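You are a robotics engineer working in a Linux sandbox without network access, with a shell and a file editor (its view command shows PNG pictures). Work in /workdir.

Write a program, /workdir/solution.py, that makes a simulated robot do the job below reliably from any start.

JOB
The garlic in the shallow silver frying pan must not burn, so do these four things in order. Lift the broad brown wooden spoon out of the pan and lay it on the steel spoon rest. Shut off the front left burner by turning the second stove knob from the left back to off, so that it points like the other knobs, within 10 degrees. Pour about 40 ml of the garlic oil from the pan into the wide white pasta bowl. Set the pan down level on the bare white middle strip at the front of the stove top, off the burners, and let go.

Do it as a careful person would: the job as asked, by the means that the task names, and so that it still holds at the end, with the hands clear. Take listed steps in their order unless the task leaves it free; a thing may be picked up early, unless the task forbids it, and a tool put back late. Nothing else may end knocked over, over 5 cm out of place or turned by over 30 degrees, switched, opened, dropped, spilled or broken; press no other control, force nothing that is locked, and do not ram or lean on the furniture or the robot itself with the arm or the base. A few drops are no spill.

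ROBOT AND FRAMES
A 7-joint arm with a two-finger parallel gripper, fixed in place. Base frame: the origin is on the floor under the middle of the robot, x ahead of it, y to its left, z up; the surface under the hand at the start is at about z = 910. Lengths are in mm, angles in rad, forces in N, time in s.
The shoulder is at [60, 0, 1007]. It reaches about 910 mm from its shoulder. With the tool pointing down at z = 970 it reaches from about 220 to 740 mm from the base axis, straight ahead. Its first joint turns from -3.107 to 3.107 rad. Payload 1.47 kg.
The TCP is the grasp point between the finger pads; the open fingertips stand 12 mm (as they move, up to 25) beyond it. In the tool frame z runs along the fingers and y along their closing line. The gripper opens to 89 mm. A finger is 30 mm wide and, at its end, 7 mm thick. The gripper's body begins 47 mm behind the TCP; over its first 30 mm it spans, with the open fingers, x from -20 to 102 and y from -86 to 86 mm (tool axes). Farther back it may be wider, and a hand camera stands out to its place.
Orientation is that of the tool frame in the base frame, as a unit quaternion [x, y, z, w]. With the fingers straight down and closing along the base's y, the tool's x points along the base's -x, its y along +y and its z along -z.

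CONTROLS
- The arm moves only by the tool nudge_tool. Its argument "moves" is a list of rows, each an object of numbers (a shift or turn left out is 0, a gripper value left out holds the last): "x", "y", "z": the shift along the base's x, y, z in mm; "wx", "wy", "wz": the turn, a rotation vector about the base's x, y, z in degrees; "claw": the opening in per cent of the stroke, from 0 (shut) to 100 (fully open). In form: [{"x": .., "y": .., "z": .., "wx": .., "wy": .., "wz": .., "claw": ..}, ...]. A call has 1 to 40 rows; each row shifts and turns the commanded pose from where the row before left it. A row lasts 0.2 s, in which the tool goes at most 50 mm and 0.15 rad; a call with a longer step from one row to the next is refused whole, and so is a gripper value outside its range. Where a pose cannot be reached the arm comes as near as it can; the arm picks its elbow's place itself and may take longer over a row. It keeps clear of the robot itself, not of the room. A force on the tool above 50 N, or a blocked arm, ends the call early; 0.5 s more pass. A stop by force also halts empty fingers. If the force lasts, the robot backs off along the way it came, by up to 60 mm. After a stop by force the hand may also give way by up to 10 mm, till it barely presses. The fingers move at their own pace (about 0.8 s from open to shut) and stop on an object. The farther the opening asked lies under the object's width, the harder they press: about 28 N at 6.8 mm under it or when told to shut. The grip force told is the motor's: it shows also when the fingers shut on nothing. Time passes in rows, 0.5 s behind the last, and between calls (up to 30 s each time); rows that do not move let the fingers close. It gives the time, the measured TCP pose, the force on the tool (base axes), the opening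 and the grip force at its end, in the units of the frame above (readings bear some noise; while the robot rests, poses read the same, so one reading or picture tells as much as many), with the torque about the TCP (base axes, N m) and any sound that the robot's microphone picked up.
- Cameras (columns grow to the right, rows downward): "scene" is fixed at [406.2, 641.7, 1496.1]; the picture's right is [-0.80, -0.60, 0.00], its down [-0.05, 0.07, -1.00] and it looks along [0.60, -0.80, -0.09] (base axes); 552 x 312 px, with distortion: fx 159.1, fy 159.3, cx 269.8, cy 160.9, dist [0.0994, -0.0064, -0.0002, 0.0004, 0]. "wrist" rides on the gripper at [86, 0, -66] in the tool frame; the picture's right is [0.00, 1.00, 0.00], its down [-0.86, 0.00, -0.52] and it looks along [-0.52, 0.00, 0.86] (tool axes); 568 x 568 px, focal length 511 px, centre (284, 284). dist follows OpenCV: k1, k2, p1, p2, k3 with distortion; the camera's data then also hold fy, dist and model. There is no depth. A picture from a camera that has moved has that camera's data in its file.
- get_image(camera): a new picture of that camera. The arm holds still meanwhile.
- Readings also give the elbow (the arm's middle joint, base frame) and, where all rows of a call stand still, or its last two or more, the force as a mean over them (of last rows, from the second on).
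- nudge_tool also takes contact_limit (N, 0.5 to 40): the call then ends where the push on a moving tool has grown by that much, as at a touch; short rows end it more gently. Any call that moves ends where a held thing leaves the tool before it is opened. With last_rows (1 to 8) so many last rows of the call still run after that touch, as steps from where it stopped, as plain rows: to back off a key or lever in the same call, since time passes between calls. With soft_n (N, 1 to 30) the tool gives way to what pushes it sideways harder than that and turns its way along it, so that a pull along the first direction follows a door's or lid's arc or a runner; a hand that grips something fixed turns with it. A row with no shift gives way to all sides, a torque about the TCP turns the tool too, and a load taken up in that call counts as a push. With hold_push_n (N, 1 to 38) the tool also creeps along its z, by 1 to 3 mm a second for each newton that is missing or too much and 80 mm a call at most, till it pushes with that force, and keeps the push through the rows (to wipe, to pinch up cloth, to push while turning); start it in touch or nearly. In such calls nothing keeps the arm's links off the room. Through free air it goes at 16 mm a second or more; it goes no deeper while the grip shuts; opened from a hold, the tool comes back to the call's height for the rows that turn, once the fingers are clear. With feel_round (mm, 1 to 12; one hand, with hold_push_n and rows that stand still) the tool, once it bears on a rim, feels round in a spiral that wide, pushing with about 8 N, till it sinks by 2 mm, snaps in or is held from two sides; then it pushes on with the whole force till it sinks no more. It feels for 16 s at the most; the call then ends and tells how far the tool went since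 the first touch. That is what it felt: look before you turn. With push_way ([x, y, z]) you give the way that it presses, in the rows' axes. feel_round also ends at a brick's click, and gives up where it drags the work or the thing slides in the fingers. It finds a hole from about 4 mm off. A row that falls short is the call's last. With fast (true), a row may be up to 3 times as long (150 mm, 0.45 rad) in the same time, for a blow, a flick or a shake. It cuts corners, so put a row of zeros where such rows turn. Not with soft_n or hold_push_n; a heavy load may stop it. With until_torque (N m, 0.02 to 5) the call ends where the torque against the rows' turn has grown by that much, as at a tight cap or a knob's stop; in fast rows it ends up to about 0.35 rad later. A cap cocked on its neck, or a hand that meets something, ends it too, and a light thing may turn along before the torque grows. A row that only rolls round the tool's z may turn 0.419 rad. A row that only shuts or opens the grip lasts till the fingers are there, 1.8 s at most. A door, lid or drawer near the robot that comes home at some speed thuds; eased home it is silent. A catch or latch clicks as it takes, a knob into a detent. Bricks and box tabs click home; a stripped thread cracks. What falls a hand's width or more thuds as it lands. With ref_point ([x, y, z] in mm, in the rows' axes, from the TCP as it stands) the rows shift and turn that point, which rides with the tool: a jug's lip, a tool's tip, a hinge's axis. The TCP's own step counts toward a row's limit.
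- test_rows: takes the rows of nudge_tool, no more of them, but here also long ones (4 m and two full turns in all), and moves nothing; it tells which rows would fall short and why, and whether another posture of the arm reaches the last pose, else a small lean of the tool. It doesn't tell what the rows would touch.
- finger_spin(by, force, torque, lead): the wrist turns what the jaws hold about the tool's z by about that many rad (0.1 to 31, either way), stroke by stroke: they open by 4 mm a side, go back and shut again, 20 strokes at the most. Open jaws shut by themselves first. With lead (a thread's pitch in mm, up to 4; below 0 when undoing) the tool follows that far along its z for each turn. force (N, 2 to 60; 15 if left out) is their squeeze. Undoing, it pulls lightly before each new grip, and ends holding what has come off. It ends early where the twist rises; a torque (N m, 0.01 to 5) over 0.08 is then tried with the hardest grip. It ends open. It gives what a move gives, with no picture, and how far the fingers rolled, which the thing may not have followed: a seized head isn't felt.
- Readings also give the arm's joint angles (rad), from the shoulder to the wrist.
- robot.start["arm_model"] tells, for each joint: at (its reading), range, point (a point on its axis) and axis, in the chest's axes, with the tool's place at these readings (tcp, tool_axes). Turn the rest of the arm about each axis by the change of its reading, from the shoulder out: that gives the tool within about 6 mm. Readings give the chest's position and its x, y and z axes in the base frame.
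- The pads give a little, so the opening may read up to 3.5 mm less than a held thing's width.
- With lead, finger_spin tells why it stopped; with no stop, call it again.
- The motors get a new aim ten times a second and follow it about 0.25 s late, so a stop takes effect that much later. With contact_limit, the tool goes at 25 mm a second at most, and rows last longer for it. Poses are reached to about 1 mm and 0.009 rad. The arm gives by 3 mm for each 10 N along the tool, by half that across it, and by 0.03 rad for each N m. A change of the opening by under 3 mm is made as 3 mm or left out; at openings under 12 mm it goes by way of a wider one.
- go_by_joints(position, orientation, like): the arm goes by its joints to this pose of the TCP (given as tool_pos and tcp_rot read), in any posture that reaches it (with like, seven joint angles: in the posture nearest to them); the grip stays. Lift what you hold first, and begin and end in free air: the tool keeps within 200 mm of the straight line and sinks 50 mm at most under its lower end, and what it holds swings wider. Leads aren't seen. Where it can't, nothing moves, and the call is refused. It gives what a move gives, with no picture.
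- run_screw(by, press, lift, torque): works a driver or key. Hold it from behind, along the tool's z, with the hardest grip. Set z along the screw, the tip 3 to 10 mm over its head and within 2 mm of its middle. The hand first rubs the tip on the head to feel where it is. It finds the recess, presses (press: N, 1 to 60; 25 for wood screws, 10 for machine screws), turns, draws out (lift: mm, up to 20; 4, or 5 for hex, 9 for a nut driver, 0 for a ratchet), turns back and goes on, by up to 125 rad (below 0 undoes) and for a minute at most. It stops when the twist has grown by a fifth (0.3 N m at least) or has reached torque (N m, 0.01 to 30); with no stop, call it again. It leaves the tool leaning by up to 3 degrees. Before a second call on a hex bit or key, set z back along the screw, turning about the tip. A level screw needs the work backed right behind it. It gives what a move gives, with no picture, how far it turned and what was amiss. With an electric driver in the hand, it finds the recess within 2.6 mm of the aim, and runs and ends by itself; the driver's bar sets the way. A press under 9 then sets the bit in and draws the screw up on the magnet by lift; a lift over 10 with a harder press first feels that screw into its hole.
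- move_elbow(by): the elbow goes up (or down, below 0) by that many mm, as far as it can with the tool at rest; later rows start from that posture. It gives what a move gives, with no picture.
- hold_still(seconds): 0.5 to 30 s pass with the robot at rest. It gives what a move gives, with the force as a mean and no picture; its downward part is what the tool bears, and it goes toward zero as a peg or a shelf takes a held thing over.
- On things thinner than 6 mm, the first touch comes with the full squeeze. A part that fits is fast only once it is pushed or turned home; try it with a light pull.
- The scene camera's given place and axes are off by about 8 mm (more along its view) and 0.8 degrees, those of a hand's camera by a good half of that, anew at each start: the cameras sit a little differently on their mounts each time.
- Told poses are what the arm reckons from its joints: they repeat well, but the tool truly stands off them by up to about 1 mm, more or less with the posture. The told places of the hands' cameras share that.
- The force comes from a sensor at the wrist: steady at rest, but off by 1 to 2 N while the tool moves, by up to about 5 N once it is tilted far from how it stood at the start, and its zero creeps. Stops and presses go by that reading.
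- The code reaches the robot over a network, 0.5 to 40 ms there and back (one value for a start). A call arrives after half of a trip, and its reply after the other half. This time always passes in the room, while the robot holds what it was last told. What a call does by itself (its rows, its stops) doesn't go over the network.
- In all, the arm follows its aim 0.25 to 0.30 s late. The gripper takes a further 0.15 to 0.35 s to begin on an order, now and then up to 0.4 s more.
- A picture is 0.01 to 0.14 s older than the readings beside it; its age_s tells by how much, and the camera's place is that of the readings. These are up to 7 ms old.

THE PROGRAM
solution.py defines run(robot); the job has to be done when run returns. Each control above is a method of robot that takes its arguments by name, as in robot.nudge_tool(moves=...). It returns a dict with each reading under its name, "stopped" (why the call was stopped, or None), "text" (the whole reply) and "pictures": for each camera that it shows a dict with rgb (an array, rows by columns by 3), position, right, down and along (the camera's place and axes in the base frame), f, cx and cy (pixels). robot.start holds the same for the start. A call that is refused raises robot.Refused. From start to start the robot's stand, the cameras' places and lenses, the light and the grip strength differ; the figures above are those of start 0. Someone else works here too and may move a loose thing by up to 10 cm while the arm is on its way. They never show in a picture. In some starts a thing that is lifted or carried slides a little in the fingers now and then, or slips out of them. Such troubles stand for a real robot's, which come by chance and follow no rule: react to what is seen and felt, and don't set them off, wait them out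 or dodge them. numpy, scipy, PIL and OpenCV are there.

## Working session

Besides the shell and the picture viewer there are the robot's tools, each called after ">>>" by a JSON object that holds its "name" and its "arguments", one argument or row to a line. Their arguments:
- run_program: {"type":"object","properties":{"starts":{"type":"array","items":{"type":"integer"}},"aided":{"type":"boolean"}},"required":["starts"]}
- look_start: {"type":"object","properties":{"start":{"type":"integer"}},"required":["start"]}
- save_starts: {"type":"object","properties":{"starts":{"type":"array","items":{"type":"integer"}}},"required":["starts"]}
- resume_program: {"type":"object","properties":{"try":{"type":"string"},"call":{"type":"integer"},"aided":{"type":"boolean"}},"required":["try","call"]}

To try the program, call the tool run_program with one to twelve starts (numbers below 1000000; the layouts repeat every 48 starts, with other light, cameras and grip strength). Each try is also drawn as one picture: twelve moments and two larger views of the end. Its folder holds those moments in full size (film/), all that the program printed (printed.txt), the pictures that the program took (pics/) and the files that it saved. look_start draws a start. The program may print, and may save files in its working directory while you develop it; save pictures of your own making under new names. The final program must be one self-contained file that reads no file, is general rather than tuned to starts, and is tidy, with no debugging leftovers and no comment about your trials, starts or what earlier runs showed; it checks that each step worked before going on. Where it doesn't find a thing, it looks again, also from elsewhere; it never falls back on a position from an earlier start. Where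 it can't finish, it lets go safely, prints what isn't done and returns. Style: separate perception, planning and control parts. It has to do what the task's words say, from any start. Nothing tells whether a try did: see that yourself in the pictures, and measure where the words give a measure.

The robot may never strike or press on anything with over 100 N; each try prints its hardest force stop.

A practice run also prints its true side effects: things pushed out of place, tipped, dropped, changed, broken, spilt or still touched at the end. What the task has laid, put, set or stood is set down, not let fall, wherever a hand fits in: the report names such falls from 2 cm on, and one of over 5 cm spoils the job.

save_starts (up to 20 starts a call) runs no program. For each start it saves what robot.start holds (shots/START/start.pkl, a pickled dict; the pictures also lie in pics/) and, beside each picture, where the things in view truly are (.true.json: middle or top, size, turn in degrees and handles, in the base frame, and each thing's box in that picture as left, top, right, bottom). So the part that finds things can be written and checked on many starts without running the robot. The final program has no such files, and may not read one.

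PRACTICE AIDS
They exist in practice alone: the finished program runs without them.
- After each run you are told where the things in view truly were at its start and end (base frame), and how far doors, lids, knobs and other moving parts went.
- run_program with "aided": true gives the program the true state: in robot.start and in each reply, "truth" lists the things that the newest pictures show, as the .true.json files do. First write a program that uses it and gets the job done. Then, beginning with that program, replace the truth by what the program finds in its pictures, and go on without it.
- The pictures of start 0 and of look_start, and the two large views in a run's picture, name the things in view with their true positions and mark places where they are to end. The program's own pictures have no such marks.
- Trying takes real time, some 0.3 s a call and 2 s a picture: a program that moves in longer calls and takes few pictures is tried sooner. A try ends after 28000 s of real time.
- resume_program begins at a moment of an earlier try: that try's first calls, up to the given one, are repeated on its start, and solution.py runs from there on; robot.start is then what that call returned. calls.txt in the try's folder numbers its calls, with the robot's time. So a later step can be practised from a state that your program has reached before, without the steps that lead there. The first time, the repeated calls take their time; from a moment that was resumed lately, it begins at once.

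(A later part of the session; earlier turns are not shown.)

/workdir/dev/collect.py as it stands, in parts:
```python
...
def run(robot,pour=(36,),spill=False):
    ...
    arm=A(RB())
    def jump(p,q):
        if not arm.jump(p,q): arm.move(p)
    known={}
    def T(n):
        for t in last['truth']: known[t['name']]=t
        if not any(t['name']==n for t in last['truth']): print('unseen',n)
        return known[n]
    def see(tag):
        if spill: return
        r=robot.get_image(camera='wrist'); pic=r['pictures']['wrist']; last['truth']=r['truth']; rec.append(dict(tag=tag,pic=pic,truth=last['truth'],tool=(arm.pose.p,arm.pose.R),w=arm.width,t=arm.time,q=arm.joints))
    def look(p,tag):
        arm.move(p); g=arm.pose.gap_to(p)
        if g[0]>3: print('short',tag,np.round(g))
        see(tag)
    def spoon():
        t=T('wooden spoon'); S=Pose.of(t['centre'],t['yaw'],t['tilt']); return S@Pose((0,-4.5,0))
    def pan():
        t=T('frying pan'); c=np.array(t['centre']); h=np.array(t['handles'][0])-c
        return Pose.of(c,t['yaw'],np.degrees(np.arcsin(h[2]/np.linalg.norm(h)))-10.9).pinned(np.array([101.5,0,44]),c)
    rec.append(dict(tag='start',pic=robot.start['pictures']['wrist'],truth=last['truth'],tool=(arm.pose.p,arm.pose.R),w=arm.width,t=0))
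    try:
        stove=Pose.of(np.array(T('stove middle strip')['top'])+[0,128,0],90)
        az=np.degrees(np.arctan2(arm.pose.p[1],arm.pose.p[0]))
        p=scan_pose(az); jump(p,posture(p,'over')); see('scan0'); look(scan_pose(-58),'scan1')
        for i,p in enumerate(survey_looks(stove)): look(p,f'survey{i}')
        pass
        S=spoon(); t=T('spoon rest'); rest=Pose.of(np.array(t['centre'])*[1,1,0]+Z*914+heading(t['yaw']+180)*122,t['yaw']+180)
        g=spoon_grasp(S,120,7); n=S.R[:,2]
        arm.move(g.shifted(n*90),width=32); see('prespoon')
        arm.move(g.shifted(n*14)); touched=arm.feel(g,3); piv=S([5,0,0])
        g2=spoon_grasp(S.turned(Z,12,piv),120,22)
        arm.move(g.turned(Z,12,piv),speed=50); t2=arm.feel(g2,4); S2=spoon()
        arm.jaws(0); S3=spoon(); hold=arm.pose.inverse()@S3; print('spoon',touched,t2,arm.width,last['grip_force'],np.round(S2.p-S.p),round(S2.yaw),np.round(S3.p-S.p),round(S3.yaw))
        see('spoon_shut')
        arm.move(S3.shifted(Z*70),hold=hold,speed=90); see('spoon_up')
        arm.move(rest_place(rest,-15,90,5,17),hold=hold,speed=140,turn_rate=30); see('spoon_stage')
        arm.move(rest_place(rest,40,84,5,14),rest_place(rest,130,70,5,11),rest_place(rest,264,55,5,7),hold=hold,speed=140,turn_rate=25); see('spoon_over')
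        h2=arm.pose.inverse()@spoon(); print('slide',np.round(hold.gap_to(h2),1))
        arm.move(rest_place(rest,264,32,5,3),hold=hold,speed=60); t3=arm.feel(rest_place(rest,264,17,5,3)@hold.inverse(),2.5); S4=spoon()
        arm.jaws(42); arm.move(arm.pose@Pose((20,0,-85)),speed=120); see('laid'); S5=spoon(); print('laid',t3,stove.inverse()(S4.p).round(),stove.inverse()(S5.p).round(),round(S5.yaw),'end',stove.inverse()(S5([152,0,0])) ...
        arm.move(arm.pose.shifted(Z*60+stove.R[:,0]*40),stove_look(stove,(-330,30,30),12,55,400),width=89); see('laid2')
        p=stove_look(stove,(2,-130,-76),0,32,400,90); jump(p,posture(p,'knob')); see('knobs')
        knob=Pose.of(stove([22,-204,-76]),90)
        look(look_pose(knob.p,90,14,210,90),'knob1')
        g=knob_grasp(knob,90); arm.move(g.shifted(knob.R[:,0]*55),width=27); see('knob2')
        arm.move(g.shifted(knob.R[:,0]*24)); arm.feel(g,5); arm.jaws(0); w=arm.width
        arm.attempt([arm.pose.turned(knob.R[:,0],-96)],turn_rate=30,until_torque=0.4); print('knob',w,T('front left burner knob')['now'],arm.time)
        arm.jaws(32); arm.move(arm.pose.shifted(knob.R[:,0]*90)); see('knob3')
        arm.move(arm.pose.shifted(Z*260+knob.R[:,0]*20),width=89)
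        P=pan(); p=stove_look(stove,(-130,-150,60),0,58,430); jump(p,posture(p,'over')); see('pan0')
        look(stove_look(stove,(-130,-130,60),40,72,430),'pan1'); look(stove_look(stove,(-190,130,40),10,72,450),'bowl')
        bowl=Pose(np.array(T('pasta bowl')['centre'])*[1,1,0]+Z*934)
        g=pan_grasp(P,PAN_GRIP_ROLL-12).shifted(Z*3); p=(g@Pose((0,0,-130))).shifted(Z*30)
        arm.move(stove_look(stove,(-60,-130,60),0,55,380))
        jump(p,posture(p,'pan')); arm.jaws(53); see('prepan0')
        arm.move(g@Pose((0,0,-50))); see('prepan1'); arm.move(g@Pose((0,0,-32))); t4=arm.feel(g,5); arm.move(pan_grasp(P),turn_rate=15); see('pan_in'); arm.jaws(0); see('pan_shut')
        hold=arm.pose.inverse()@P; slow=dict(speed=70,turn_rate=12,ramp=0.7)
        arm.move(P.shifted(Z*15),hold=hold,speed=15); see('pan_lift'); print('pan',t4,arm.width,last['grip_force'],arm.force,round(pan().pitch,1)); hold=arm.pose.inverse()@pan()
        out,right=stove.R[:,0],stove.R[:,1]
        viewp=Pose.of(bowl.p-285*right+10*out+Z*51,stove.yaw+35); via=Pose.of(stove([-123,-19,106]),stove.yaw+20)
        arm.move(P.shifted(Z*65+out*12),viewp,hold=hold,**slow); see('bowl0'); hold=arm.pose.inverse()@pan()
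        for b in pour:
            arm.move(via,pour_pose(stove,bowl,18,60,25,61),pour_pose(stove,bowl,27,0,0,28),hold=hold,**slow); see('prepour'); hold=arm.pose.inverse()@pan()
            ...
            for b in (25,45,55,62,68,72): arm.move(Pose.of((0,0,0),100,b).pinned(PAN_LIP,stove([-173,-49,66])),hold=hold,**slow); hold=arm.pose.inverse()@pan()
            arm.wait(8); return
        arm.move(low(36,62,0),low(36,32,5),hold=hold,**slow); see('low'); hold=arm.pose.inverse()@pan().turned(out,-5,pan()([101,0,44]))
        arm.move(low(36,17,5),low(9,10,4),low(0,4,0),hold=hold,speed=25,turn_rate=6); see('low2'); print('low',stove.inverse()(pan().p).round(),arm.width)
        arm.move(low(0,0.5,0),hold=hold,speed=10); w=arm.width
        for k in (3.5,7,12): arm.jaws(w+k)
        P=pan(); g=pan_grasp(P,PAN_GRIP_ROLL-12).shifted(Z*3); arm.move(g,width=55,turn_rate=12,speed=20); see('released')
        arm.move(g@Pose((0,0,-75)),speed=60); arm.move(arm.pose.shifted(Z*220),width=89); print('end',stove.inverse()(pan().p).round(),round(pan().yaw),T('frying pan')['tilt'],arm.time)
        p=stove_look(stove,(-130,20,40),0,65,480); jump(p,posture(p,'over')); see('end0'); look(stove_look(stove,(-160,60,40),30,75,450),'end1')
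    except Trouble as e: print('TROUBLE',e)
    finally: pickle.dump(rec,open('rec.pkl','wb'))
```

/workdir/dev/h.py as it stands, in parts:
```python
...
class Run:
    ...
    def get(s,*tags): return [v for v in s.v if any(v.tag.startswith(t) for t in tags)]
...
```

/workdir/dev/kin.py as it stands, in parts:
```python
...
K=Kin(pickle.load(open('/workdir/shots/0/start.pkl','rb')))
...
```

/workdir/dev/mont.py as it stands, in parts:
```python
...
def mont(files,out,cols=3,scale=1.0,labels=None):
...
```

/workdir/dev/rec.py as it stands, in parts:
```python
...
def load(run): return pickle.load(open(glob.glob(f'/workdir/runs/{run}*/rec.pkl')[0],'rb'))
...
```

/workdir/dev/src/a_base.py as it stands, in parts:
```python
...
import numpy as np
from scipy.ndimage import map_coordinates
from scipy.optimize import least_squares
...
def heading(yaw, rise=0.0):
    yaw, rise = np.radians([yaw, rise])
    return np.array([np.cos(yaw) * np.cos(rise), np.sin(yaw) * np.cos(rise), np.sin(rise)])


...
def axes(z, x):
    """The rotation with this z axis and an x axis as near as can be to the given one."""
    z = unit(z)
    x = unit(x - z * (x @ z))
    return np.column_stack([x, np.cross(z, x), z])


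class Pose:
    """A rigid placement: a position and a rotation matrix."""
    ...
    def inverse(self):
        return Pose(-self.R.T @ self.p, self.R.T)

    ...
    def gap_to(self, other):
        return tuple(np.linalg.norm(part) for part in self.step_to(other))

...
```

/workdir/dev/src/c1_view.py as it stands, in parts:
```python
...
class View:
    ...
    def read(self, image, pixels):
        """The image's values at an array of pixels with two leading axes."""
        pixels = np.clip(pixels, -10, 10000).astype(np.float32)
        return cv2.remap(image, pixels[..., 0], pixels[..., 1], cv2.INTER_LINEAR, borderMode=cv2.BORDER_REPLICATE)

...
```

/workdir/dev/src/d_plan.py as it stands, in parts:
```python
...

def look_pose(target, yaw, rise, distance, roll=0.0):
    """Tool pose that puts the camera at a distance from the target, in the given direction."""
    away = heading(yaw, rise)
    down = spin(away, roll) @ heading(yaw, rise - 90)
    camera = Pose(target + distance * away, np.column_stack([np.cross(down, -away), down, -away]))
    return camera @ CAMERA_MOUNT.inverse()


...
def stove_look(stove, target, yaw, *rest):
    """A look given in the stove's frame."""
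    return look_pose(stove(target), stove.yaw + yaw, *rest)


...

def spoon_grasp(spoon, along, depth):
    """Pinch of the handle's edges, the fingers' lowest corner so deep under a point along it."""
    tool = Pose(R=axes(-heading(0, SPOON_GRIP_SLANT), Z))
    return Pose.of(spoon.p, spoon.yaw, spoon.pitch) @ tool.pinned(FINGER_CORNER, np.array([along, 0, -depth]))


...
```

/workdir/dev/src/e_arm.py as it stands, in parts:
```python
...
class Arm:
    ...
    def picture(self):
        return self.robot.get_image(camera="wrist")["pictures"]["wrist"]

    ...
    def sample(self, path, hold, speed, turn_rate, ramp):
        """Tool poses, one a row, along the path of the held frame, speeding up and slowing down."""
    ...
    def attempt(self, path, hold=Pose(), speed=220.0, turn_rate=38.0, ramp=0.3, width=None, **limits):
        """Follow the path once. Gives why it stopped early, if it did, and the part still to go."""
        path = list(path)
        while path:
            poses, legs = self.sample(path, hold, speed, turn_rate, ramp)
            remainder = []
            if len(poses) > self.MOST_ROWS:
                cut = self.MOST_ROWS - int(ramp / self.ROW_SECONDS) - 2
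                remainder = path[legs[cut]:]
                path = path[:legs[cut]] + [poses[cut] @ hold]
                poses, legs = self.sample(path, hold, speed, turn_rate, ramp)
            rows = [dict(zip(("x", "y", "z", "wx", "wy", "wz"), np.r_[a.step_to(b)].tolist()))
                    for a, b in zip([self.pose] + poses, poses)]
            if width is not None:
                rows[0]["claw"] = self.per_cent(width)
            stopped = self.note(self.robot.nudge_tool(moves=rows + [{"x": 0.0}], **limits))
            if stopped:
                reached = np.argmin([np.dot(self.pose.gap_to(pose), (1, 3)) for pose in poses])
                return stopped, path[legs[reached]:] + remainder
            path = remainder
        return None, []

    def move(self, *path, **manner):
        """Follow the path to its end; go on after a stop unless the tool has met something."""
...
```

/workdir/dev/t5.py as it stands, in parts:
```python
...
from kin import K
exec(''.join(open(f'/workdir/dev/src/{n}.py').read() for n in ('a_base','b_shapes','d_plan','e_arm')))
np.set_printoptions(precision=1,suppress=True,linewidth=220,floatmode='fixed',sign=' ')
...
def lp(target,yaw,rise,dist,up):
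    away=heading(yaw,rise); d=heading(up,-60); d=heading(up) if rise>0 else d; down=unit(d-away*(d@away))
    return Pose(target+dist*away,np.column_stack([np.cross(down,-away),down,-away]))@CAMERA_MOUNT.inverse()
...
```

View /tmp/m.png

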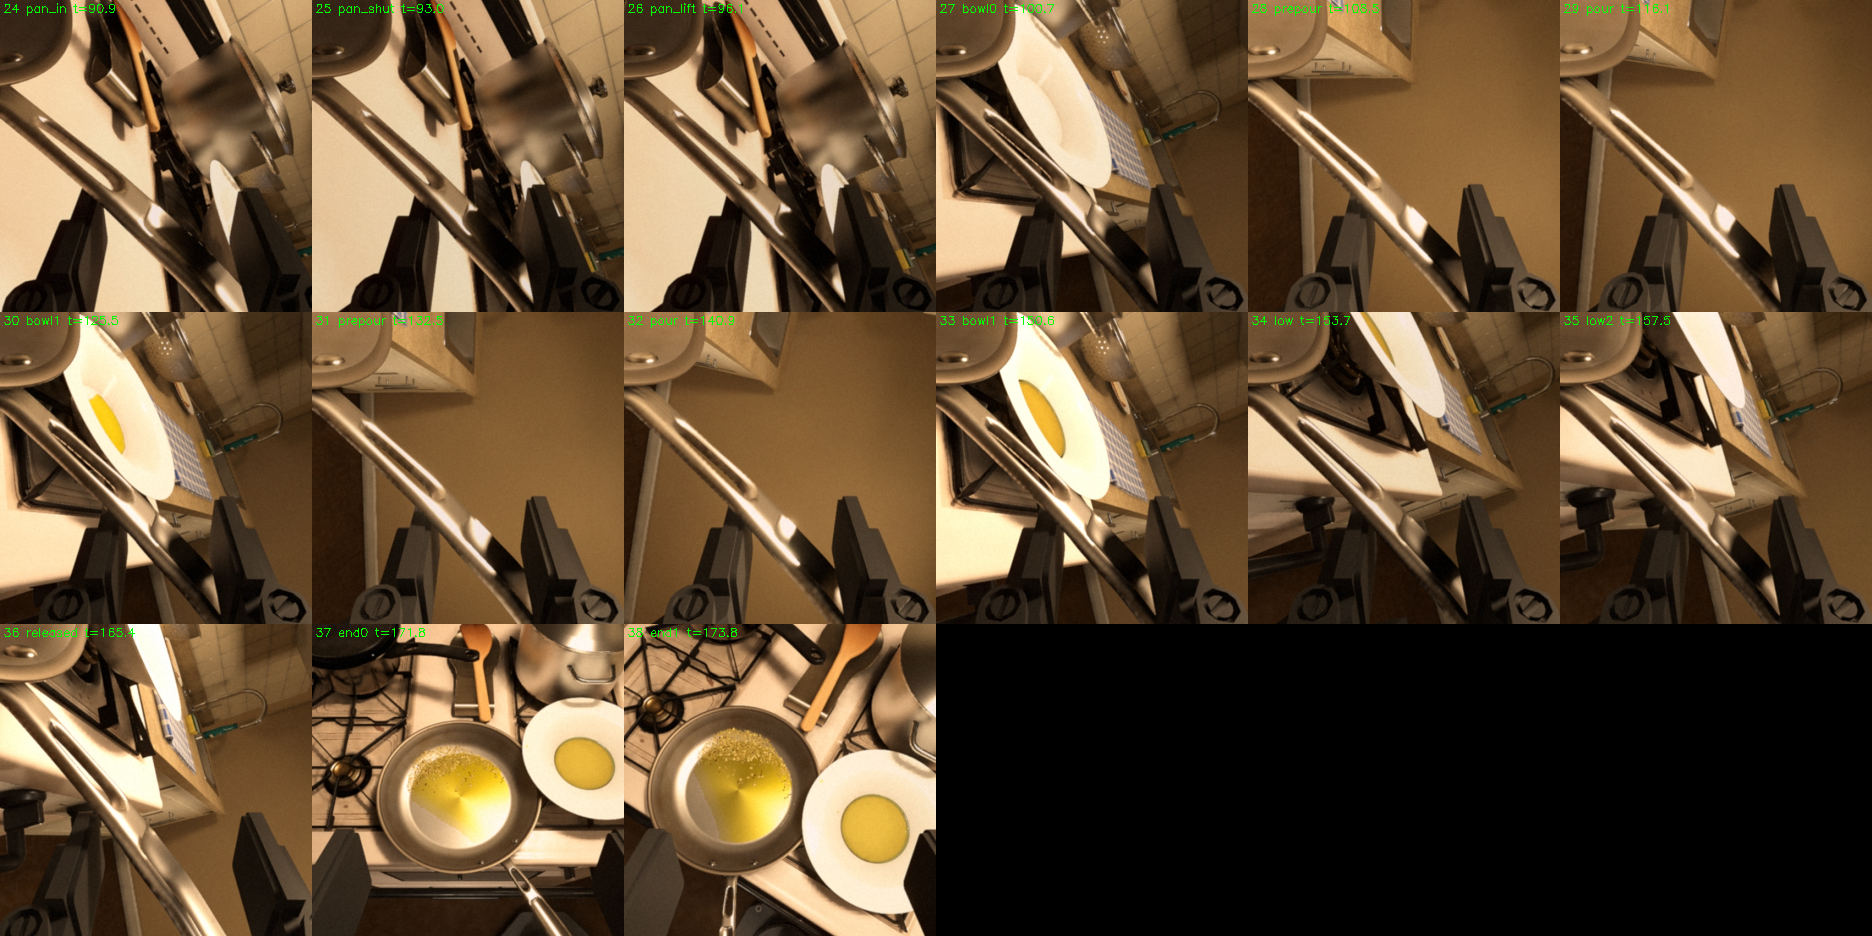

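```bash
cd /workdir/dev; cat mont.py; cat > t6.py <<'E'
from h import *
ims=[];lab=[]
for s in (0,1,2,3,4,17,23,39):
    st=pickle.load(open(f'/workdir/shots/{s}/start.pkl','rb')); p=st['pictures']['scene']
    if s==0: print({k:(v if k!='rgb' else v.shape) for k,v in p.items()})
    xs=np.arange(-950,951,6.); g=np.stack(np.meshgrid(xs,xs,[914.]),-1)[:,:,0]
    R=np.column_stack([p[k] for k in ('right','down','along')]); loc=(g-p['position'])@R
    px=cv2.projectPoints(loc.reshape(-1,1,3),np.zeros(3),np.zeros(3),np.array([[p['f'],0,p['cx']],[0,p.get('fy',p['f']),p['cy']],[0,0,1.]]),np.array(p.get('dist',[0]*5),float))[0].reshape(g.shape[:2]+(2,)).astype(np.float32)
    px[loc[...,2]<50]=-5
    im=cv2.remap(np.ascontiguousarray(p['rgb'][...,::-1]),px[...,0],px[...,1],cv2.INTER_LINEAR)
    ims.append(np.vstack([im[::-1],cv2.resize(p['rgb'][...,::-1],(317,179))])); lab.append(str(s))
cv2.imwrite('/tmp/m.png',np.vstack([np.hstack(ims[:4]),np.hstack(ims[4:])]))
E
python3 t6.py
```

```text
import sys,cv2,numpy as np
def mont(files,out,cols=3,scale=1.0,labels=None):
    ims=[]
    for i,f in enumerate(files):
        im=cv2.imread(f) if isinstance(f,str) else f
        im=cv2.resize(im,None,fx=scale,fy=scale,interpolation=cv2.INTER_AREA if scale<1 else cv2.INTER_CUBIC)
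        lab=labels[i] if labels else (f[-32:] if isinstance(f,str) else str(i))
        cv2.putText(im,lab,(3,12),0,0.4,(0,255,0),1)
        ims.append(im)
    h=max(i.shape[0] for i in ims);w=max(i.shape[1] for i in ims)
    rows=(len(ims)+cols-1)//cols
    M=np.zeros((rows*h,cols*w,3),np.uint8)
    for k,im in enumerate(ims):
        M[k//cols*h:k//cols*h+im.shape[0],k%cols*w:k%cols*w+im.shape[1]]=im
    cv2.imwrite(out,M)
if __name__=='__main__':
    mont(sys.argv[4:],sys.argv[1],int(sys.argv[2]),float(sys.argv[3]))
{'position': array([ 406.2,  641.7, 1496.1]), 'right': array([-0.8, -0.6,  0. ]), 'down': array([-0.1,  0.1, -1. ]), 'along': array([ 0.6, -0.8, -0.1]), 'f': 159.1, 'cx': 269.8, 'cy': 160.9, 'fy': 159.3, 'dist': array([ 0.1, -0. , -0. ,  0. ,  0. ]), 'model': 'radial', 'age_s': 0.061, 'rgb': (312, 552, 3)}
```

View /tmp/m.png

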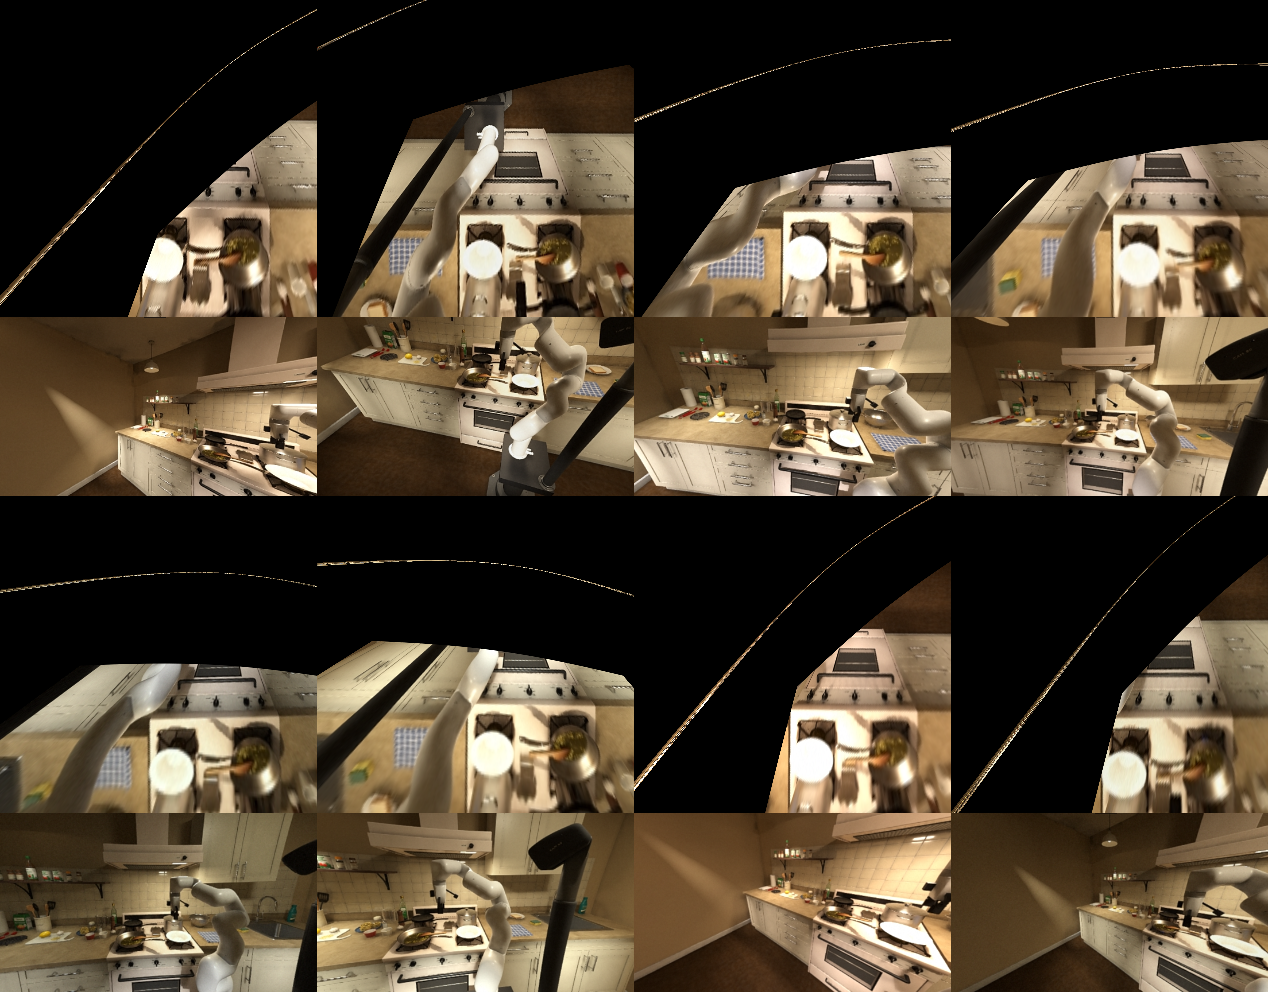

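```bash
cd /workdir/dev; cat > src/c3_find.py <<'E'
# ======================================================================== perception: finding things

def brightest_bearing(picture):
    """Azimuth of the whitest area at counter height within reach, from the scene camera's picture."""
    azimuths = np.arange(-180.0, 180.0)
    ground = np.array([[heading(azimuth) * r for azimuth in azimuths] for r in range(380, 800, 10)]) + Z * SURFACE_Z
    local = (ground - picture["position"]) @ np.column_stack([picture[k] for k in ("right", "down", "along")])
    flat = local[..., :2] / np.maximum(local[..., 2:], 1.0)
    square = np.minimum((flat ** 2).sum(-1, keepdims=True), 5.0)
    k1, k2 = picture.get("dist", (0.0, 0.0))[:2]
    pixels = flat * (1 + k1 * square + k2 * square ** 2) * picture["f"] + [picture["cx"], picture["cy"]]
    whiteness = cv2.remap(picture["rgb"].min(2), np.clip(pixels, -9, 9999).astype(np.float32), None, cv2.INTER_LINEAR)
    whitest = (whiteness >= np.percentile(whiteness, 96)).sum(0).astype(float)
    return azimuths[gaussian_filter1d(whitest, 25, mode="wrap").argmax()]


E
sed -i 's/from scipy.ndimage import map_coordinates/from scipy.ndimage import gaussian_filter1d/' src/a_base.py
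cat > t6.py <<'E'
from h import *
for s in list(range(51))+[96,97,1000,1001]:
    st=pickle.load(open(f'/workdir/shots/{s}/start.pkl','rb')); p=st['pictures']['scene']
    print(s,brightest_bearing(p),round(np.degrees(np.arctan2(st['tool_pos'][1],st['tool_pos'][0]))),round(st['tool_pos'][2]),end=' | ')
E
python3 t6.py
```

```text
0 -82.0 -71 1191 | 1 -85.0 -37 1276 | 2 -82.0 -62 1269 | 3 -75.0 -26 1268 | 4 -81.0 -61 1225 | 5 -85.0 -88 1270 | 6 -85.0 -25 1280 | 7 -80.0 -6 1248 | 8 -78.0 -65 1191 | 9 -81.0 -46 1276 | 10 -88.0 -90 1273 | 11 -84.0 -54 1191 | 12 -80.0 -61 1234 | 13 -77.0 -18 1234 | 14 -82.0 -43 1191 | 15 -86.0 -39 1237 | 16 -84.0 -59 1237 | 17 -81.0 -38 1264 | 18 -72.0 -16 1254 | 19 -83.0 -72 1290 | 20 -85.0 -87 1236 | 21 -82.0 -93 1211 | 22 -79.0 -43 1238 | 23 -78.0 -64 1239 | 24 -79.0 -95 1226 | 25 -83.0 -40 1191 | 26 -79.0 -78 1235 | 27 -78.0 -57 1255 | 28 -82.0 -9 1268 | 29 -82.0 -90 1256 | 30 -73.0 -68 1234 | 31 -79.0 -51 1254 | 32 -76.0 -6 1214 | 33 -69.0 -20 1306 | 34 -84.0 -38 1213 | 35 -82.0 -73 1260 | 36 -75.0 -56 1270 | 37 -84.0 -77 1191 | 38 -75.0 -49 1273 | 39 -76.0 -8 1240 | 40 -19.0 -85 1286 | 41 -82.0 -93 1284 | 42 -83.0 -83 1245 | 43 -80.0 -30 1269 | 44 -84.0 -42 1191 | 45 -78.0 -79 1213 | 46 -79.0 -86 1191 | 47 -95.0 -14 1222 | 48 -86.0 -50 1233 | 49 -87.0 -66 1301 | 50 -81.0 -81 1273 | 96 -85.0 -37 1314 | 97 -85.0 -15 1306 | 1000 -82.0 -72 1244 | 1001 -82.0 -23 1285 | 
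```

```bash
cd /workdir/dev; python3 - <<'E'
import re
s=open('src/d_plan.py').read()
a=s.index('def look_pose'); b=s.index('def spoon_grasp')
new='''def look_pose(target, yaw, rise, distance, down_yaw):
    """Tool pose with the camera at a distance from the target, in a direction, and the picture's foot towards down_yaw."""
    away = heading(yaw, rise)
    camera = Pose(target + distance * away, axes(-away, np.cross(away, heading(down_yaw))))
    return camera @ CAMERA_MOUNT.inverse()


def scan_pose(azimuth):
    return look_pose(heading(azimuth) * 580 + Z * (SURFACE_Z + 40), azimuth + 180, 80, 480, azimuth + 180)


def stove_looks(stove, *looks):
    """Looks given in the stove's frame: target, yaw, rise, distance and the way of the picture's foot."""
    return [look_pose(stove(target), stove.yaw + yaw, rise, distance, stove.yaw + down_yaw)
            for target, yaw, rise, distance, down_yaw in looks]


def posture(pose, kind):
    """Joint angles to stay near: the arm turned towards the wrist, the rest as is usual for the kind of work."""
    wrist = pose(-Z * (0 if kind == "over" else 270))
    facing = np.arctan2(wrist[1], wrist[0])
    return {"over": [facing, -0.6, 0.0, 1.5, 0.0, 0.9, 0.0],
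            "knob": [facing, 0.0, 0.0, 2.2, -1.6, 1.4, 0.0],
            "pan": [facing - 0.6, -0.3, 0.4, 2.6, -1.6, 1.4, 1.2]}[kind]


'''
open('src/d_plan.py','w').write(s[:a]+new+s[b:])
s=open('src/e_arm.py').read()
a=s.index('            remainder = []\n'); b=s.index('            rows = [dict')
new='''            remainder = []
            while len(poses) > self.MOST_ROWS:
                cut = min(len(poses) - 8, self.MOST_ROWS - 5)
                path, remainder = path[:legs[cut]] + [poses[cut] @ hold], path[legs[cut]:] + remainder
                poses, legs = self.sample(path, hold, speed, turn_rate, ramp)
'''
open('src/e_arm.py','w').write(s[:a]+new+s[b:])
s=open('collect.py').read()
s=s.replace("('a_base','b_shapes','d_plan','e_arm')","('a_base','b_shapes','c3_find','d_plan','e_arm')")
a=s.index("        az=np.deg"); b=s.index("        S=spoon(); t=T('spoon rest')")
s=s[:a]+'''        az=brightest_bearing(robot.start['pictures']['scene']); L=lambda *l: stove_looks(stove,l)[0]
        p=scan_pose(az); jump(p,posture(p,'over')); see('scan0'); look(scan_pose(az+28),'scan1')
        for i,p in enumerate(stove_looks(stove,((-200,110,40),0,84,440,10),((-360,25,20),5,66,430,15),((-120,-90,70),-15,62,370,10),((-140,-140,60),50,78,420,45),((-120,-70,80),110,62,340,70))): look(p,f'survey{i}')
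'''+s[b:]
s=s.replace("stove_look(stove,(-330,30,30),12,55,400)","L((-330,30,30),12,66,400,12)")
s=s.replace("p=stove_look(stove,(2,-130,-76),0,32,400,90)","p=L((2,-170,-76),-15,32,390,90)")
s=s.replace("look_pose(knob.p,90,14,210,90)","look_pose(knob.p,90,14,210,180)")
a=s.index("        P=pan(); p=stove_look"); b=s.index("        bowl=Pose(")
s=s[:a]+'''        P=pan(); p=L((-200,90,40),-50,62,430,50); jump(p,posture(p,'pan')); see('bowl')
        look(L((-130,-140,60),-20,78,400,50),'pan1'); look(L((-130,-140,60),-25,55,400,40),'pan0')
'''+s[b:]
s=s.replace("        arm.move(stove_look(stove,(-60,-130,60),0,55,380))\n","")
s=s.replace("p=stove_look(stove,(-130,20,40),0,65,480); jump(p,posture(p,'over')); see('end0'); look(stove_look(stove,(-160,60,40),30,75,450),'end1')","look(L((-120,0,40),-30,62,430,45),'end0'); look(L((-190,110,40),-40,75,430,50),'end1')")
s=s.replace("def jump(p,q):\n        if not arm.jump(p,q): arm.move(p)","def jump(p,q):\n        if not arm.jump(p,q): arm.move(p); print('again',arm.jump(p,q))")
open('collect.py','w').write(s)
E
grep -n "stove_look(" collect.py; cat > t7.py <<'E'
from h import *
import t5
for a in (((0,0,0),90,14,210,180),((0,0,0),70,62,300,100)):
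    p=look_pose(np.array(a[0]),*a[1:]); q=t5.lp(np.array(a[0]),*a[1:]); print(p.gap_to(q))
E
python3 t7.py
```

```text
(np.float64(0.0), np.float64(0.0))
(np.float64(0.0), np.float64(1.6946411129232987e-15))
```

>>> {"name": "run_program", "arguments": {
  "starts": [12,13,14,15,16],
  "aided": true
}}

```text
start 12: the program ran to its end; ended at 169 s after 104 calls; force stops 0; side effects: none; picture: runs/046_start12/film.png
truly, at the start (base frame, mm): wooden spoon middle [419.0, -452.0, 985.0], turned 147.0 degrees; spoon rest middle [302.0, -711.0, 930.0], turned -91.0 degrees; front left burner knob middle [535.0, -303.0, 838.0], turned to 90.0 degrees (shut 0.0, open 165.0); frying pan middle [458.0, -429.0, 978.0], turned 152.0 degrees; pasta bowl middle [112.0, -469.0, 956.0], turned 180.0 degrees; stove middle strip top [331.0, -435.0, 914.0], turned 180.0 degrees; burner grate middle [112.0, -473.0, 922.0], turned 180.0 degrees; stock pot lid middle [112.0, -699.0, 1094.0], turned -90.0 degrees; front right burner knob middle [131.0, -303.0, 838.0], turned to 0.0 degrees (shut 0.0, open 165.0); oven knob middle [333.0, -303.0, 838.0], turned to 0.0 degrees (shut 0.0, open 265.0); stock pot middle [112.0, -699.0, 1003.0], turned -90.0 degrees
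truly, at the end (base frame, mm): wooden spoon middle [290.0, -702.0, 944.0], turned 95.0 degrees; spoon rest middle [302.0, -711.0, 930.0], turned -91.0 degrees; front left burner knob middle [535.0, -303.0, 838.0], turned to -0.0 degrees (shut 0.0, open 165.0); frying pan middle [280.0, -327.0, 958.0], turned 121.0 degrees; pasta bowl middle [112.0, -469.0, 956.0], turned 180.0 degrees; stove middle strip top [331.0, -435.0, 914.0], turned 180.0 degrees; stock pot lid middle [112.0, -699.0, 1094.0], turned -90.0 degrees; burner grate middle [112.0, -473.0, 922.0], turned 180.0 degrees; stock pot middle [112.0, -699.0, 1003.0], turned -90.0 degrees
truly, parts that move: front left burner knob turns from 0 (shut) to 165 (open) degrees: 90 at the start, -0 to 90 on the way, -0 at the end; front right burner knob turns from 0 (shut) to 165 (open) degrees: 0 at the start, 0 to 0 on the way, 0 at the end; oven knob turns from 0 (shut) to 265 (open) degrees: 0 at the start, 0 to 0 on the way, 0 at the end; back left burner knob turns from 0 (shut) to 165 (open) degrees: 0 at the start, 0 to 0 on the way, 0 at the end; oven door turns from 0 (shut) to 88 (open) degrees: -0 at the start, -0 to -0 on the way, -0 at the end; back right burner knob turns from 0 (shut) to 165 (open) degrees: 0 at the start, 0 to 0 on the way, 0 at the end
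spoon False False 21.8 27.8 [ 1. -5. -1.] 155 [ 3.  0. -1.] 159
slide [2.3 0.2]
laid True [-395.   36.   30.] [-395.   37.   30.] 95 end [-243.   50.   38.] 42.7
knob 9.5 -0.0 61.3
pan False 36.4 27.3 [  2.1  -0.2 -10.8] -2.5
pour 35.5 35.3 36.4
pour 39 38.4 35.7
low [-107.    1.    2.] 35.7
end [-107.   -1.   -1.] 121 0 164.2

start 13: the program ran to its end; ended at 166 s after 104 calls; force stops 0; side effects: none; picture: runs/046_start13/film.png
truly, at the start (base frame, mm): wooden spoon middle [469.0, -502.0, 985.0], turned 147.0 degrees; spoon rest middle [352.0, -761.0, 930.0], turned -91.0 degrees; front left burner knob middle [585.0, -353.0, 838.0], turned to 90.0 degrees (shut 0.0, open 165.0); frying pan middle [508.0, -479.0, 978.0], turned 152.0 degrees; pasta bowl middle [162.0, -519.0, 956.0], turned 180.0 degrees; stove middle strip top [381.0, -485.0, 914.0], turned 180.0 degrees
truly, at the end (base frame, mm): wooden spoon middle [341.0, -751.0, 944.0], turned 94.0 degrees; spoon rest middle [352.0, -761.0, 930.0], turned -91.0 degrees; front left burner knob middle [585.0, -353.0, 838.0], turned to -0.0 degrees (shut 0.0, open 165.0); frying pan middle [329.0, -378.0, 958.0], turned 122.0 degrees; pasta bowl middle [162.0, -519.0, 956.0], turned 180.0 degrees; stove middle strip top [381.0, -485.0, 914.0], turned 180.0 degrees; stock pot lid middle [162.0, -749.0, 1094.0], turned -90.0 degrees; burner grate middle [162.0, -523.0, 922.0], turned 180.0 degrees; hood light knob middle [150.0, -471.0, 1655.0], turned to 90.0 degrees (shut 0.0, open 90.0); stock pot middle [162.0, -749.0, 1003.0], turned -90.0 degrees
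truly, parts that move: front left burner knob turns from 0 (shut) to 165 (open) degrees: 90 at the start, -0 to 90.2 on the way, -0 at the end; hood light knob turns from 0 (shut) to 90 (open) degrees: 90 at the start, 90 to 90 on the way, 90 at the end; oven knob turns from 0 (shut) to 265 (open) degrees: 0 at the start, 0 to 0 on the way, 0 at the end; back left burner knob turns from 0 (shut) to 165 (open) degrees: 0 at the start, 0 to 0 on the way, 0 at the end; front right burner knob turns from 0 (shut) to 165 (open) degrees: 0 at the start, 0 to 0 on the way, 0 at the end; back right burner knob turns from 0 (shut) to 165 (open) degrees: 0 at the start, 0 to 0 on the way, 0 at the end; oven door turns from 0 (shut) to 88 (open) degrees: -0 at the start, -0 to -0 on the way, -0 at the end
spoon False False 21.6 27.4 [ 1. -4. -1.] 155 [ 3.  0. -1.] 159
slide [0.6 0.1]
laid True [-394.   36.   30.] [-394.   36.   30.] 94 end [-242.   46.   38.] 42.2
knob 9.6 -0.0 59.9
pan False 35.6 27.8 [ 1.6 -2.1 -9.2] -2.6
pour 35.5 35.1 35.6
pour 39 38.6 34.3
low [-106.   -1.    3.] 34.8
end [-107.   -2.   -1.] 122 0 161.3

start 14: the program ran to its end; ended at 165 s after 104 calls; force stops 0; side effects: none; picture: runs/046_start14/film.png
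truly, at the start (base frame, mm): wooden spoon middle [419.0, -502.0, 985.0], turned 147.0 degrees; spoon rest middle [302.0, -761.0, 930.0], turned -91.0 degrees; front left burner knob middle [535.0, -353.0, 838.0], turned to 90.0 degrees (shut 0.0, open 165.0); frying pan middle [458.0, -479.0, 978.0], turned 152.0 degrees; pasta bowl middle [112.0, -519.0, 956.0], turned 180.0 degrees; stove middle strip top [331.0, -485.0, 914.0], turned 180.0 degrees; oven knob middle [333.0, -353.0, 838.0], turned to 0.0 degrees (shut 0.0, open 265.0); front right burner knob middle [131.0, -353.0, 838.0], turned to 0.0 degrees (shut 0.0, open 165.0); burner grate middle [112.0, -523.0, 922.0], turned 180.0 degrees; back right burner knob middle [31.0, -353.0, 838.0], turned to 0.0 degrees (shut 0.0, open 165.0)
truly, at the end (base frame, mm): wooden spoon middle [290.0, -752.0, 944.0], turned 94.0 degrees; spoon rest middle [302.0, -761.0, 930.0], turned -91.0 degrees; front left burner knob middle [535.0, -353.0, 838.0], turned to -0.0 degrees (shut 0.0, open 165.0); frying pan middle [281.0, -379.0, 958.0], turned 122.0 degrees; pasta bowl middle [112.0, -519.0, 956.0], turned 180.0 degrees; stove middle strip top [331.0, -485.0, 914.0], turned 180.0 degrees; stock pot lid middle [112.0, -749.0, 1094.0], turned -90.0 degrees; burner grate middle [112.0, -523.0, 922.0], turned 180.0 degrees; hood light knob middle [100.0, -471.0, 1655.0], turned to 90.0 degrees (shut 0.0, open 90.0); stock pot middle [112.0, -749.0, 1003.0], turned -90.0 degrees
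truly, parts that move: front left burner knob turns from 0 (shut) to 165 (open) degrees: 90 at the start, -0 to 90 on the way, -0 at the end; oven knob turns from 0 (shut) to 265 (open) degrees: 0 at the start, 0 to 0 on the way, 0 at the end; front right burner knob turns from 0 (shut) to 165 (open) degrees: 0 at the start, 0 to 0 on the way, 0 at the end; back right burner knob turns from 0 (shut) to 165 (open) degrees: 0 at the start, 0 to 0 on the way, 0 at the end; hood light knob turns from 0 (shut) to 90 (open) degrees: 90 at the start, 90 to 90 on the way, 90 at the end; back left burner knob turns from 0 (shut) to 165 (open) degrees: 0 at the start, 0 to 0 on the way, 0 at the end; oven door turns from 0 (shut) to 88 (open) degrees: -0 at the start, -0 to -0 on the way, -0 at the end
spoon False False 21.8 27.8 [ 0. -6. -1.] 155 [ 3.  0. -1.] 159
slide [0.1 0.5]
laid True [-395.   37.   31.] [-395.   37.   30.] 94 end [-243.   47.   38.] 41.5
knob 9.6 -0.0 58.4
pan False 36.5 26.7 [  0.6  -0.3 -10. ] -2.6
pour 35.5 35.3 36.5
pour 39 38.5 35.5
low [-106.    0.    3.] 35.5
end [-108.   -4.   -1.] 122 0 160.3

start 15: the program ran to its end; ended at 164 s after 104 calls; force stops 0; side effects: none; picture: runs/046_start15/film.png
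truly, at the start (base frame, mm): wooden spoon middle [369.0, -452.0, 985.0], turned 147.0 degrees; spoon rest middle [252.0, -711.0, 930.0], turned -91.0 degrees; front left burner knob middle [485.0, -303.0, 838.0], turned to 90.0 degrees (shut 0.0, open 165.0); frying pan middle [408.0, -429.0, 978.0], turned 152.0 degrees; pasta bowl middle [62.0, -469.0, 956.0], turned 180.0 degrees; stove middle strip top [281.0, -435.0, 914.0], turned 180.0 degrees; burner grate middle [500.0, -473.0, 922.0], turned 180.0 degrees; oven knob middle [283.0, -303.0, 838.0], turned to 0.0 degrees (shut 0.0, open 265.0)
truly, at the end (base frame, mm): wooden spoon middle [239.0, -703.0, 944.0], turned 94.0 degrees; spoon rest middle [252.0, -711.0, 930.0], turned -91.0 degrees; front left burner knob middle [485.0, -303.0, 838.0], turned to -0.0 degrees (shut 0.0, open 165.0); frying pan middle [229.0, -328.0, 958.0], turned 122.0 degrees; pasta bowl middle [62.0, -469.0, 956.0], turned 180.0 degrees; stove middle strip top [281.0, -435.0, 914.0], turned 180.0 degrees; stock pot lid middle [62.0, -699.0, 1094.0], turned -90.0 degrees; burner grate middle [62.0, -473.0, 922.0], turned 180.0 degrees; hood light knob middle [50.0, -421.0, 1655.0], turned to 90.0 degrees (shut 0.0, open 90.0); stock pot middle [62.0, -699.0, 1003.0], turned -90.0 degrees
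truly, parts that move: front left burner knob turns from 0 (shut) to 165 (open) degrees: 90 at the start, -0 to 90 on the way, -0 at the end; oven knob turns from 0 (shut) to 265 (open) degrees: 0 at the start, 0 to 0 on the way, 0 at the end; hood light knob turns from 0 (shut) to 90 (open) degrees: 90 at the start, 90 to 90 on the way, 90 at the end; back left burner knob turns from 0 (shut) to 165 (open) degrees: 0 at the start, 0 to 0 on the way, 0 at the end; front right burner knob turns from 0 (shut) to 165 (open) degrees: 0 at the start, 0 to 0 on the way, 0 at the end; back right burner knob turns from 0 (shut) to 165 (open) degrees: 0 at the start, 0 to 0 on the way, 0 at the end; oven door turns from 0 (shut) to 88 (open) degrees: -0 at the start, -0 to -0 on the way, -0 at the end
spoon False False 21.6 27.6 [ 1. -5. -1.] 155 [ 3. -1. -1.] 159
slide [1.4 0.3]
laid True [-396.   38.   30.] [-396.   38.   30.] 94 end [-244.   48.   38.] 41.7
knob 9.6 -0.0 59.6
pan False 36.4 27.5 [ -1.1   1.6 -10.9] -2.5
pour 35.5 35.0 35.9
pour 39 38.9 35.1
low [-105.   -2.    3.] 34.8
end [-107.   -2.   -1.] 122 0 159.6

start 16: the program ran to its end; ended at 166 s after 104 calls; force stops 0; side effects: none; picture: runs/046_start16/film.png
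truly, at the start (base frame, mm): wooden spoon middle [369.0, -552.0, 985.0], turned 147.0 degrees; spoon rest middle [252.0, -811.0, 930.0], turned -91.0 degrees; front left burner knob middle [485.0, -403.0, 838.0], turned to 90.0 degrees (shut 0.0, open 165.0); frying pan middle [408.0, -529.0, 978.0], turned 152.0 degrees; pasta bowl middle [62.0, -569.0, 956.0], turned 180.0 degrees; stove middle strip top [281.0, -535.0, 914.0], turned 180.0 degrees; oven knob middle [283.0, -403.0, 838.0], turned to 0.0 degrees (shut 0.0, open 265.0); burner grate middle [62.0, -573.0, 922.0], turned 180.0 degrees; front right burner knob middle [81.0, -403.0, 838.0], turned to 0.0 degrees (shut 0.0, open 165.0)
truly, at the end (base frame, mm): wooden spoon middle [240.0, -801.0, 944.0], turned 95.0 degrees; spoon rest middle [252.0, -811.0, 930.0], turned -91.0 degrees; front left burner knob middle [485.0, -403.0, 838.0], turned to -0.0 degrees (shut 0.0, open 165.0); frying pan middle [231.0, -428.0, 958.0], turned 122.0 degrees; pasta bowl middle [62.0, -569.0, 956.0], turned 180.0 degrees; stove middle strip top [281.0, -535.0, 914.0], turned 180.0 degrees; stock pot lid middle [62.0, -799.0, 1094.0], turned -90.0 degrees; burner grate middle [62.0, -573.0, 922.0], turned 180.0 degrees; hood light knob middle [50.0, -521.0, 1655.0], turned to 90.0 degrees (shut 0.0, open 90.0); stock pot middle [62.0, -799.0, 1003.0], turned -90.0 degrees
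truly, parts that move: front left burner knob turns from 0 (shut) to 165 (open) degrees: 90 at the start, -0 to 90.2 on the way, -0 at the end; oven knob turns from 0 (shut) to 265 (open) degrees: 0 at the start, 0 to 0 on the way, 0 at the end; front right burner knob turns from 0 (shut) to 165 (open) degrees: 0 at the start, 0 to 0 on the way, 0 at the end; hood light knob turns from 0 (shut) to 90 (open) degrees: 90 at the start, 90 to 90 on the way, 90 at the end; back left burner knob turns from 0 (shut) to 165 (open) degrees: 0 at the start, 0 to 0 on the way, 0 at the end; back right burner knob turns from 0 (shut) to 165 (open) degrees: 0 at the start, 0 to 0 on the way, 0 at the end; oven door turns from 0 (shut) to 88 (open) degrees: -0 at the start, -0 to -0 on the way, -0 at the end
spoon False False 21.7 24.1 [ 1. -5. -1.] 155 [ 4.  0. -1.] 159
slide [1.5 0.5]
laid True [-394.   37.   30.] [-394.   37.   30.] 95 end [-242.   50.   38.] 40.1
knob 9.6 -0.0 57.1
pan False 37.2 23.8 [ 0.6  0.5 -9.5] -2.2
pour 35.5 35.3 37.2
pour 39 38.6 37.2
low [-105.   -1.    3.] 37.2
end [-107.   -4.   -1.] 122 0 161.1
```

```bash
cd /workdir/dev; cat > t8.py <<'E'
from h import *
R=Run('046_start13')
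V=R.get('scan','survey','laid2','knobs','pan0','pan1','end')+[v for v in R.v if v.tag=='bowl']
mont([v.rgb[...,::-1].copy() for v in V],'/tmp/m.png',5,0.62,[v.tag for v in V])
for n in range(12,17):
    R=Run(f'046_start{n}'); Q=np.array([v.r['q'] for v in R.v[1:]]); print(n,Q.min(0),Q.max(0))
from kin import K; print(K.lim.T)
E
python3 t8.py
```

```text
12 [-3.  -1.1 -0.6  1.6 -2.1  0.1 -1.2] [0.  0.8 1.8 2.6 1.5 2.4 2.7]
13 [-1.7 -0.7 -0.7  1.4 -2.1  0.4 -1.2] [0.3 0.9 1.  2.4 1.  2.3 2.6]
14 [-1.9 -0.8 -0.8  1.5 -2.2  0.2 -1.3] [0.  0.8 0.9 2.6 1.  2.3 2.7]
15 [-2.9 -1.2 -0.8  1.7 -2.1  0.  -1.2] [0.  0.7 1.7 2.8 1.5 2.4 2.8]
16 [-1.9 -0.9 -0.8  1.4 -2.4  0.1 -1.4] [-0.   0.7  1.3  2.7  1.1  1.7  2.8]
[[-3.1 -2.  -3.1 -0.1 -3.1 -1.7 -3.1]
 [ 3.1  2.1  3.1  3.2  3.1  3.1  3.1]]
```

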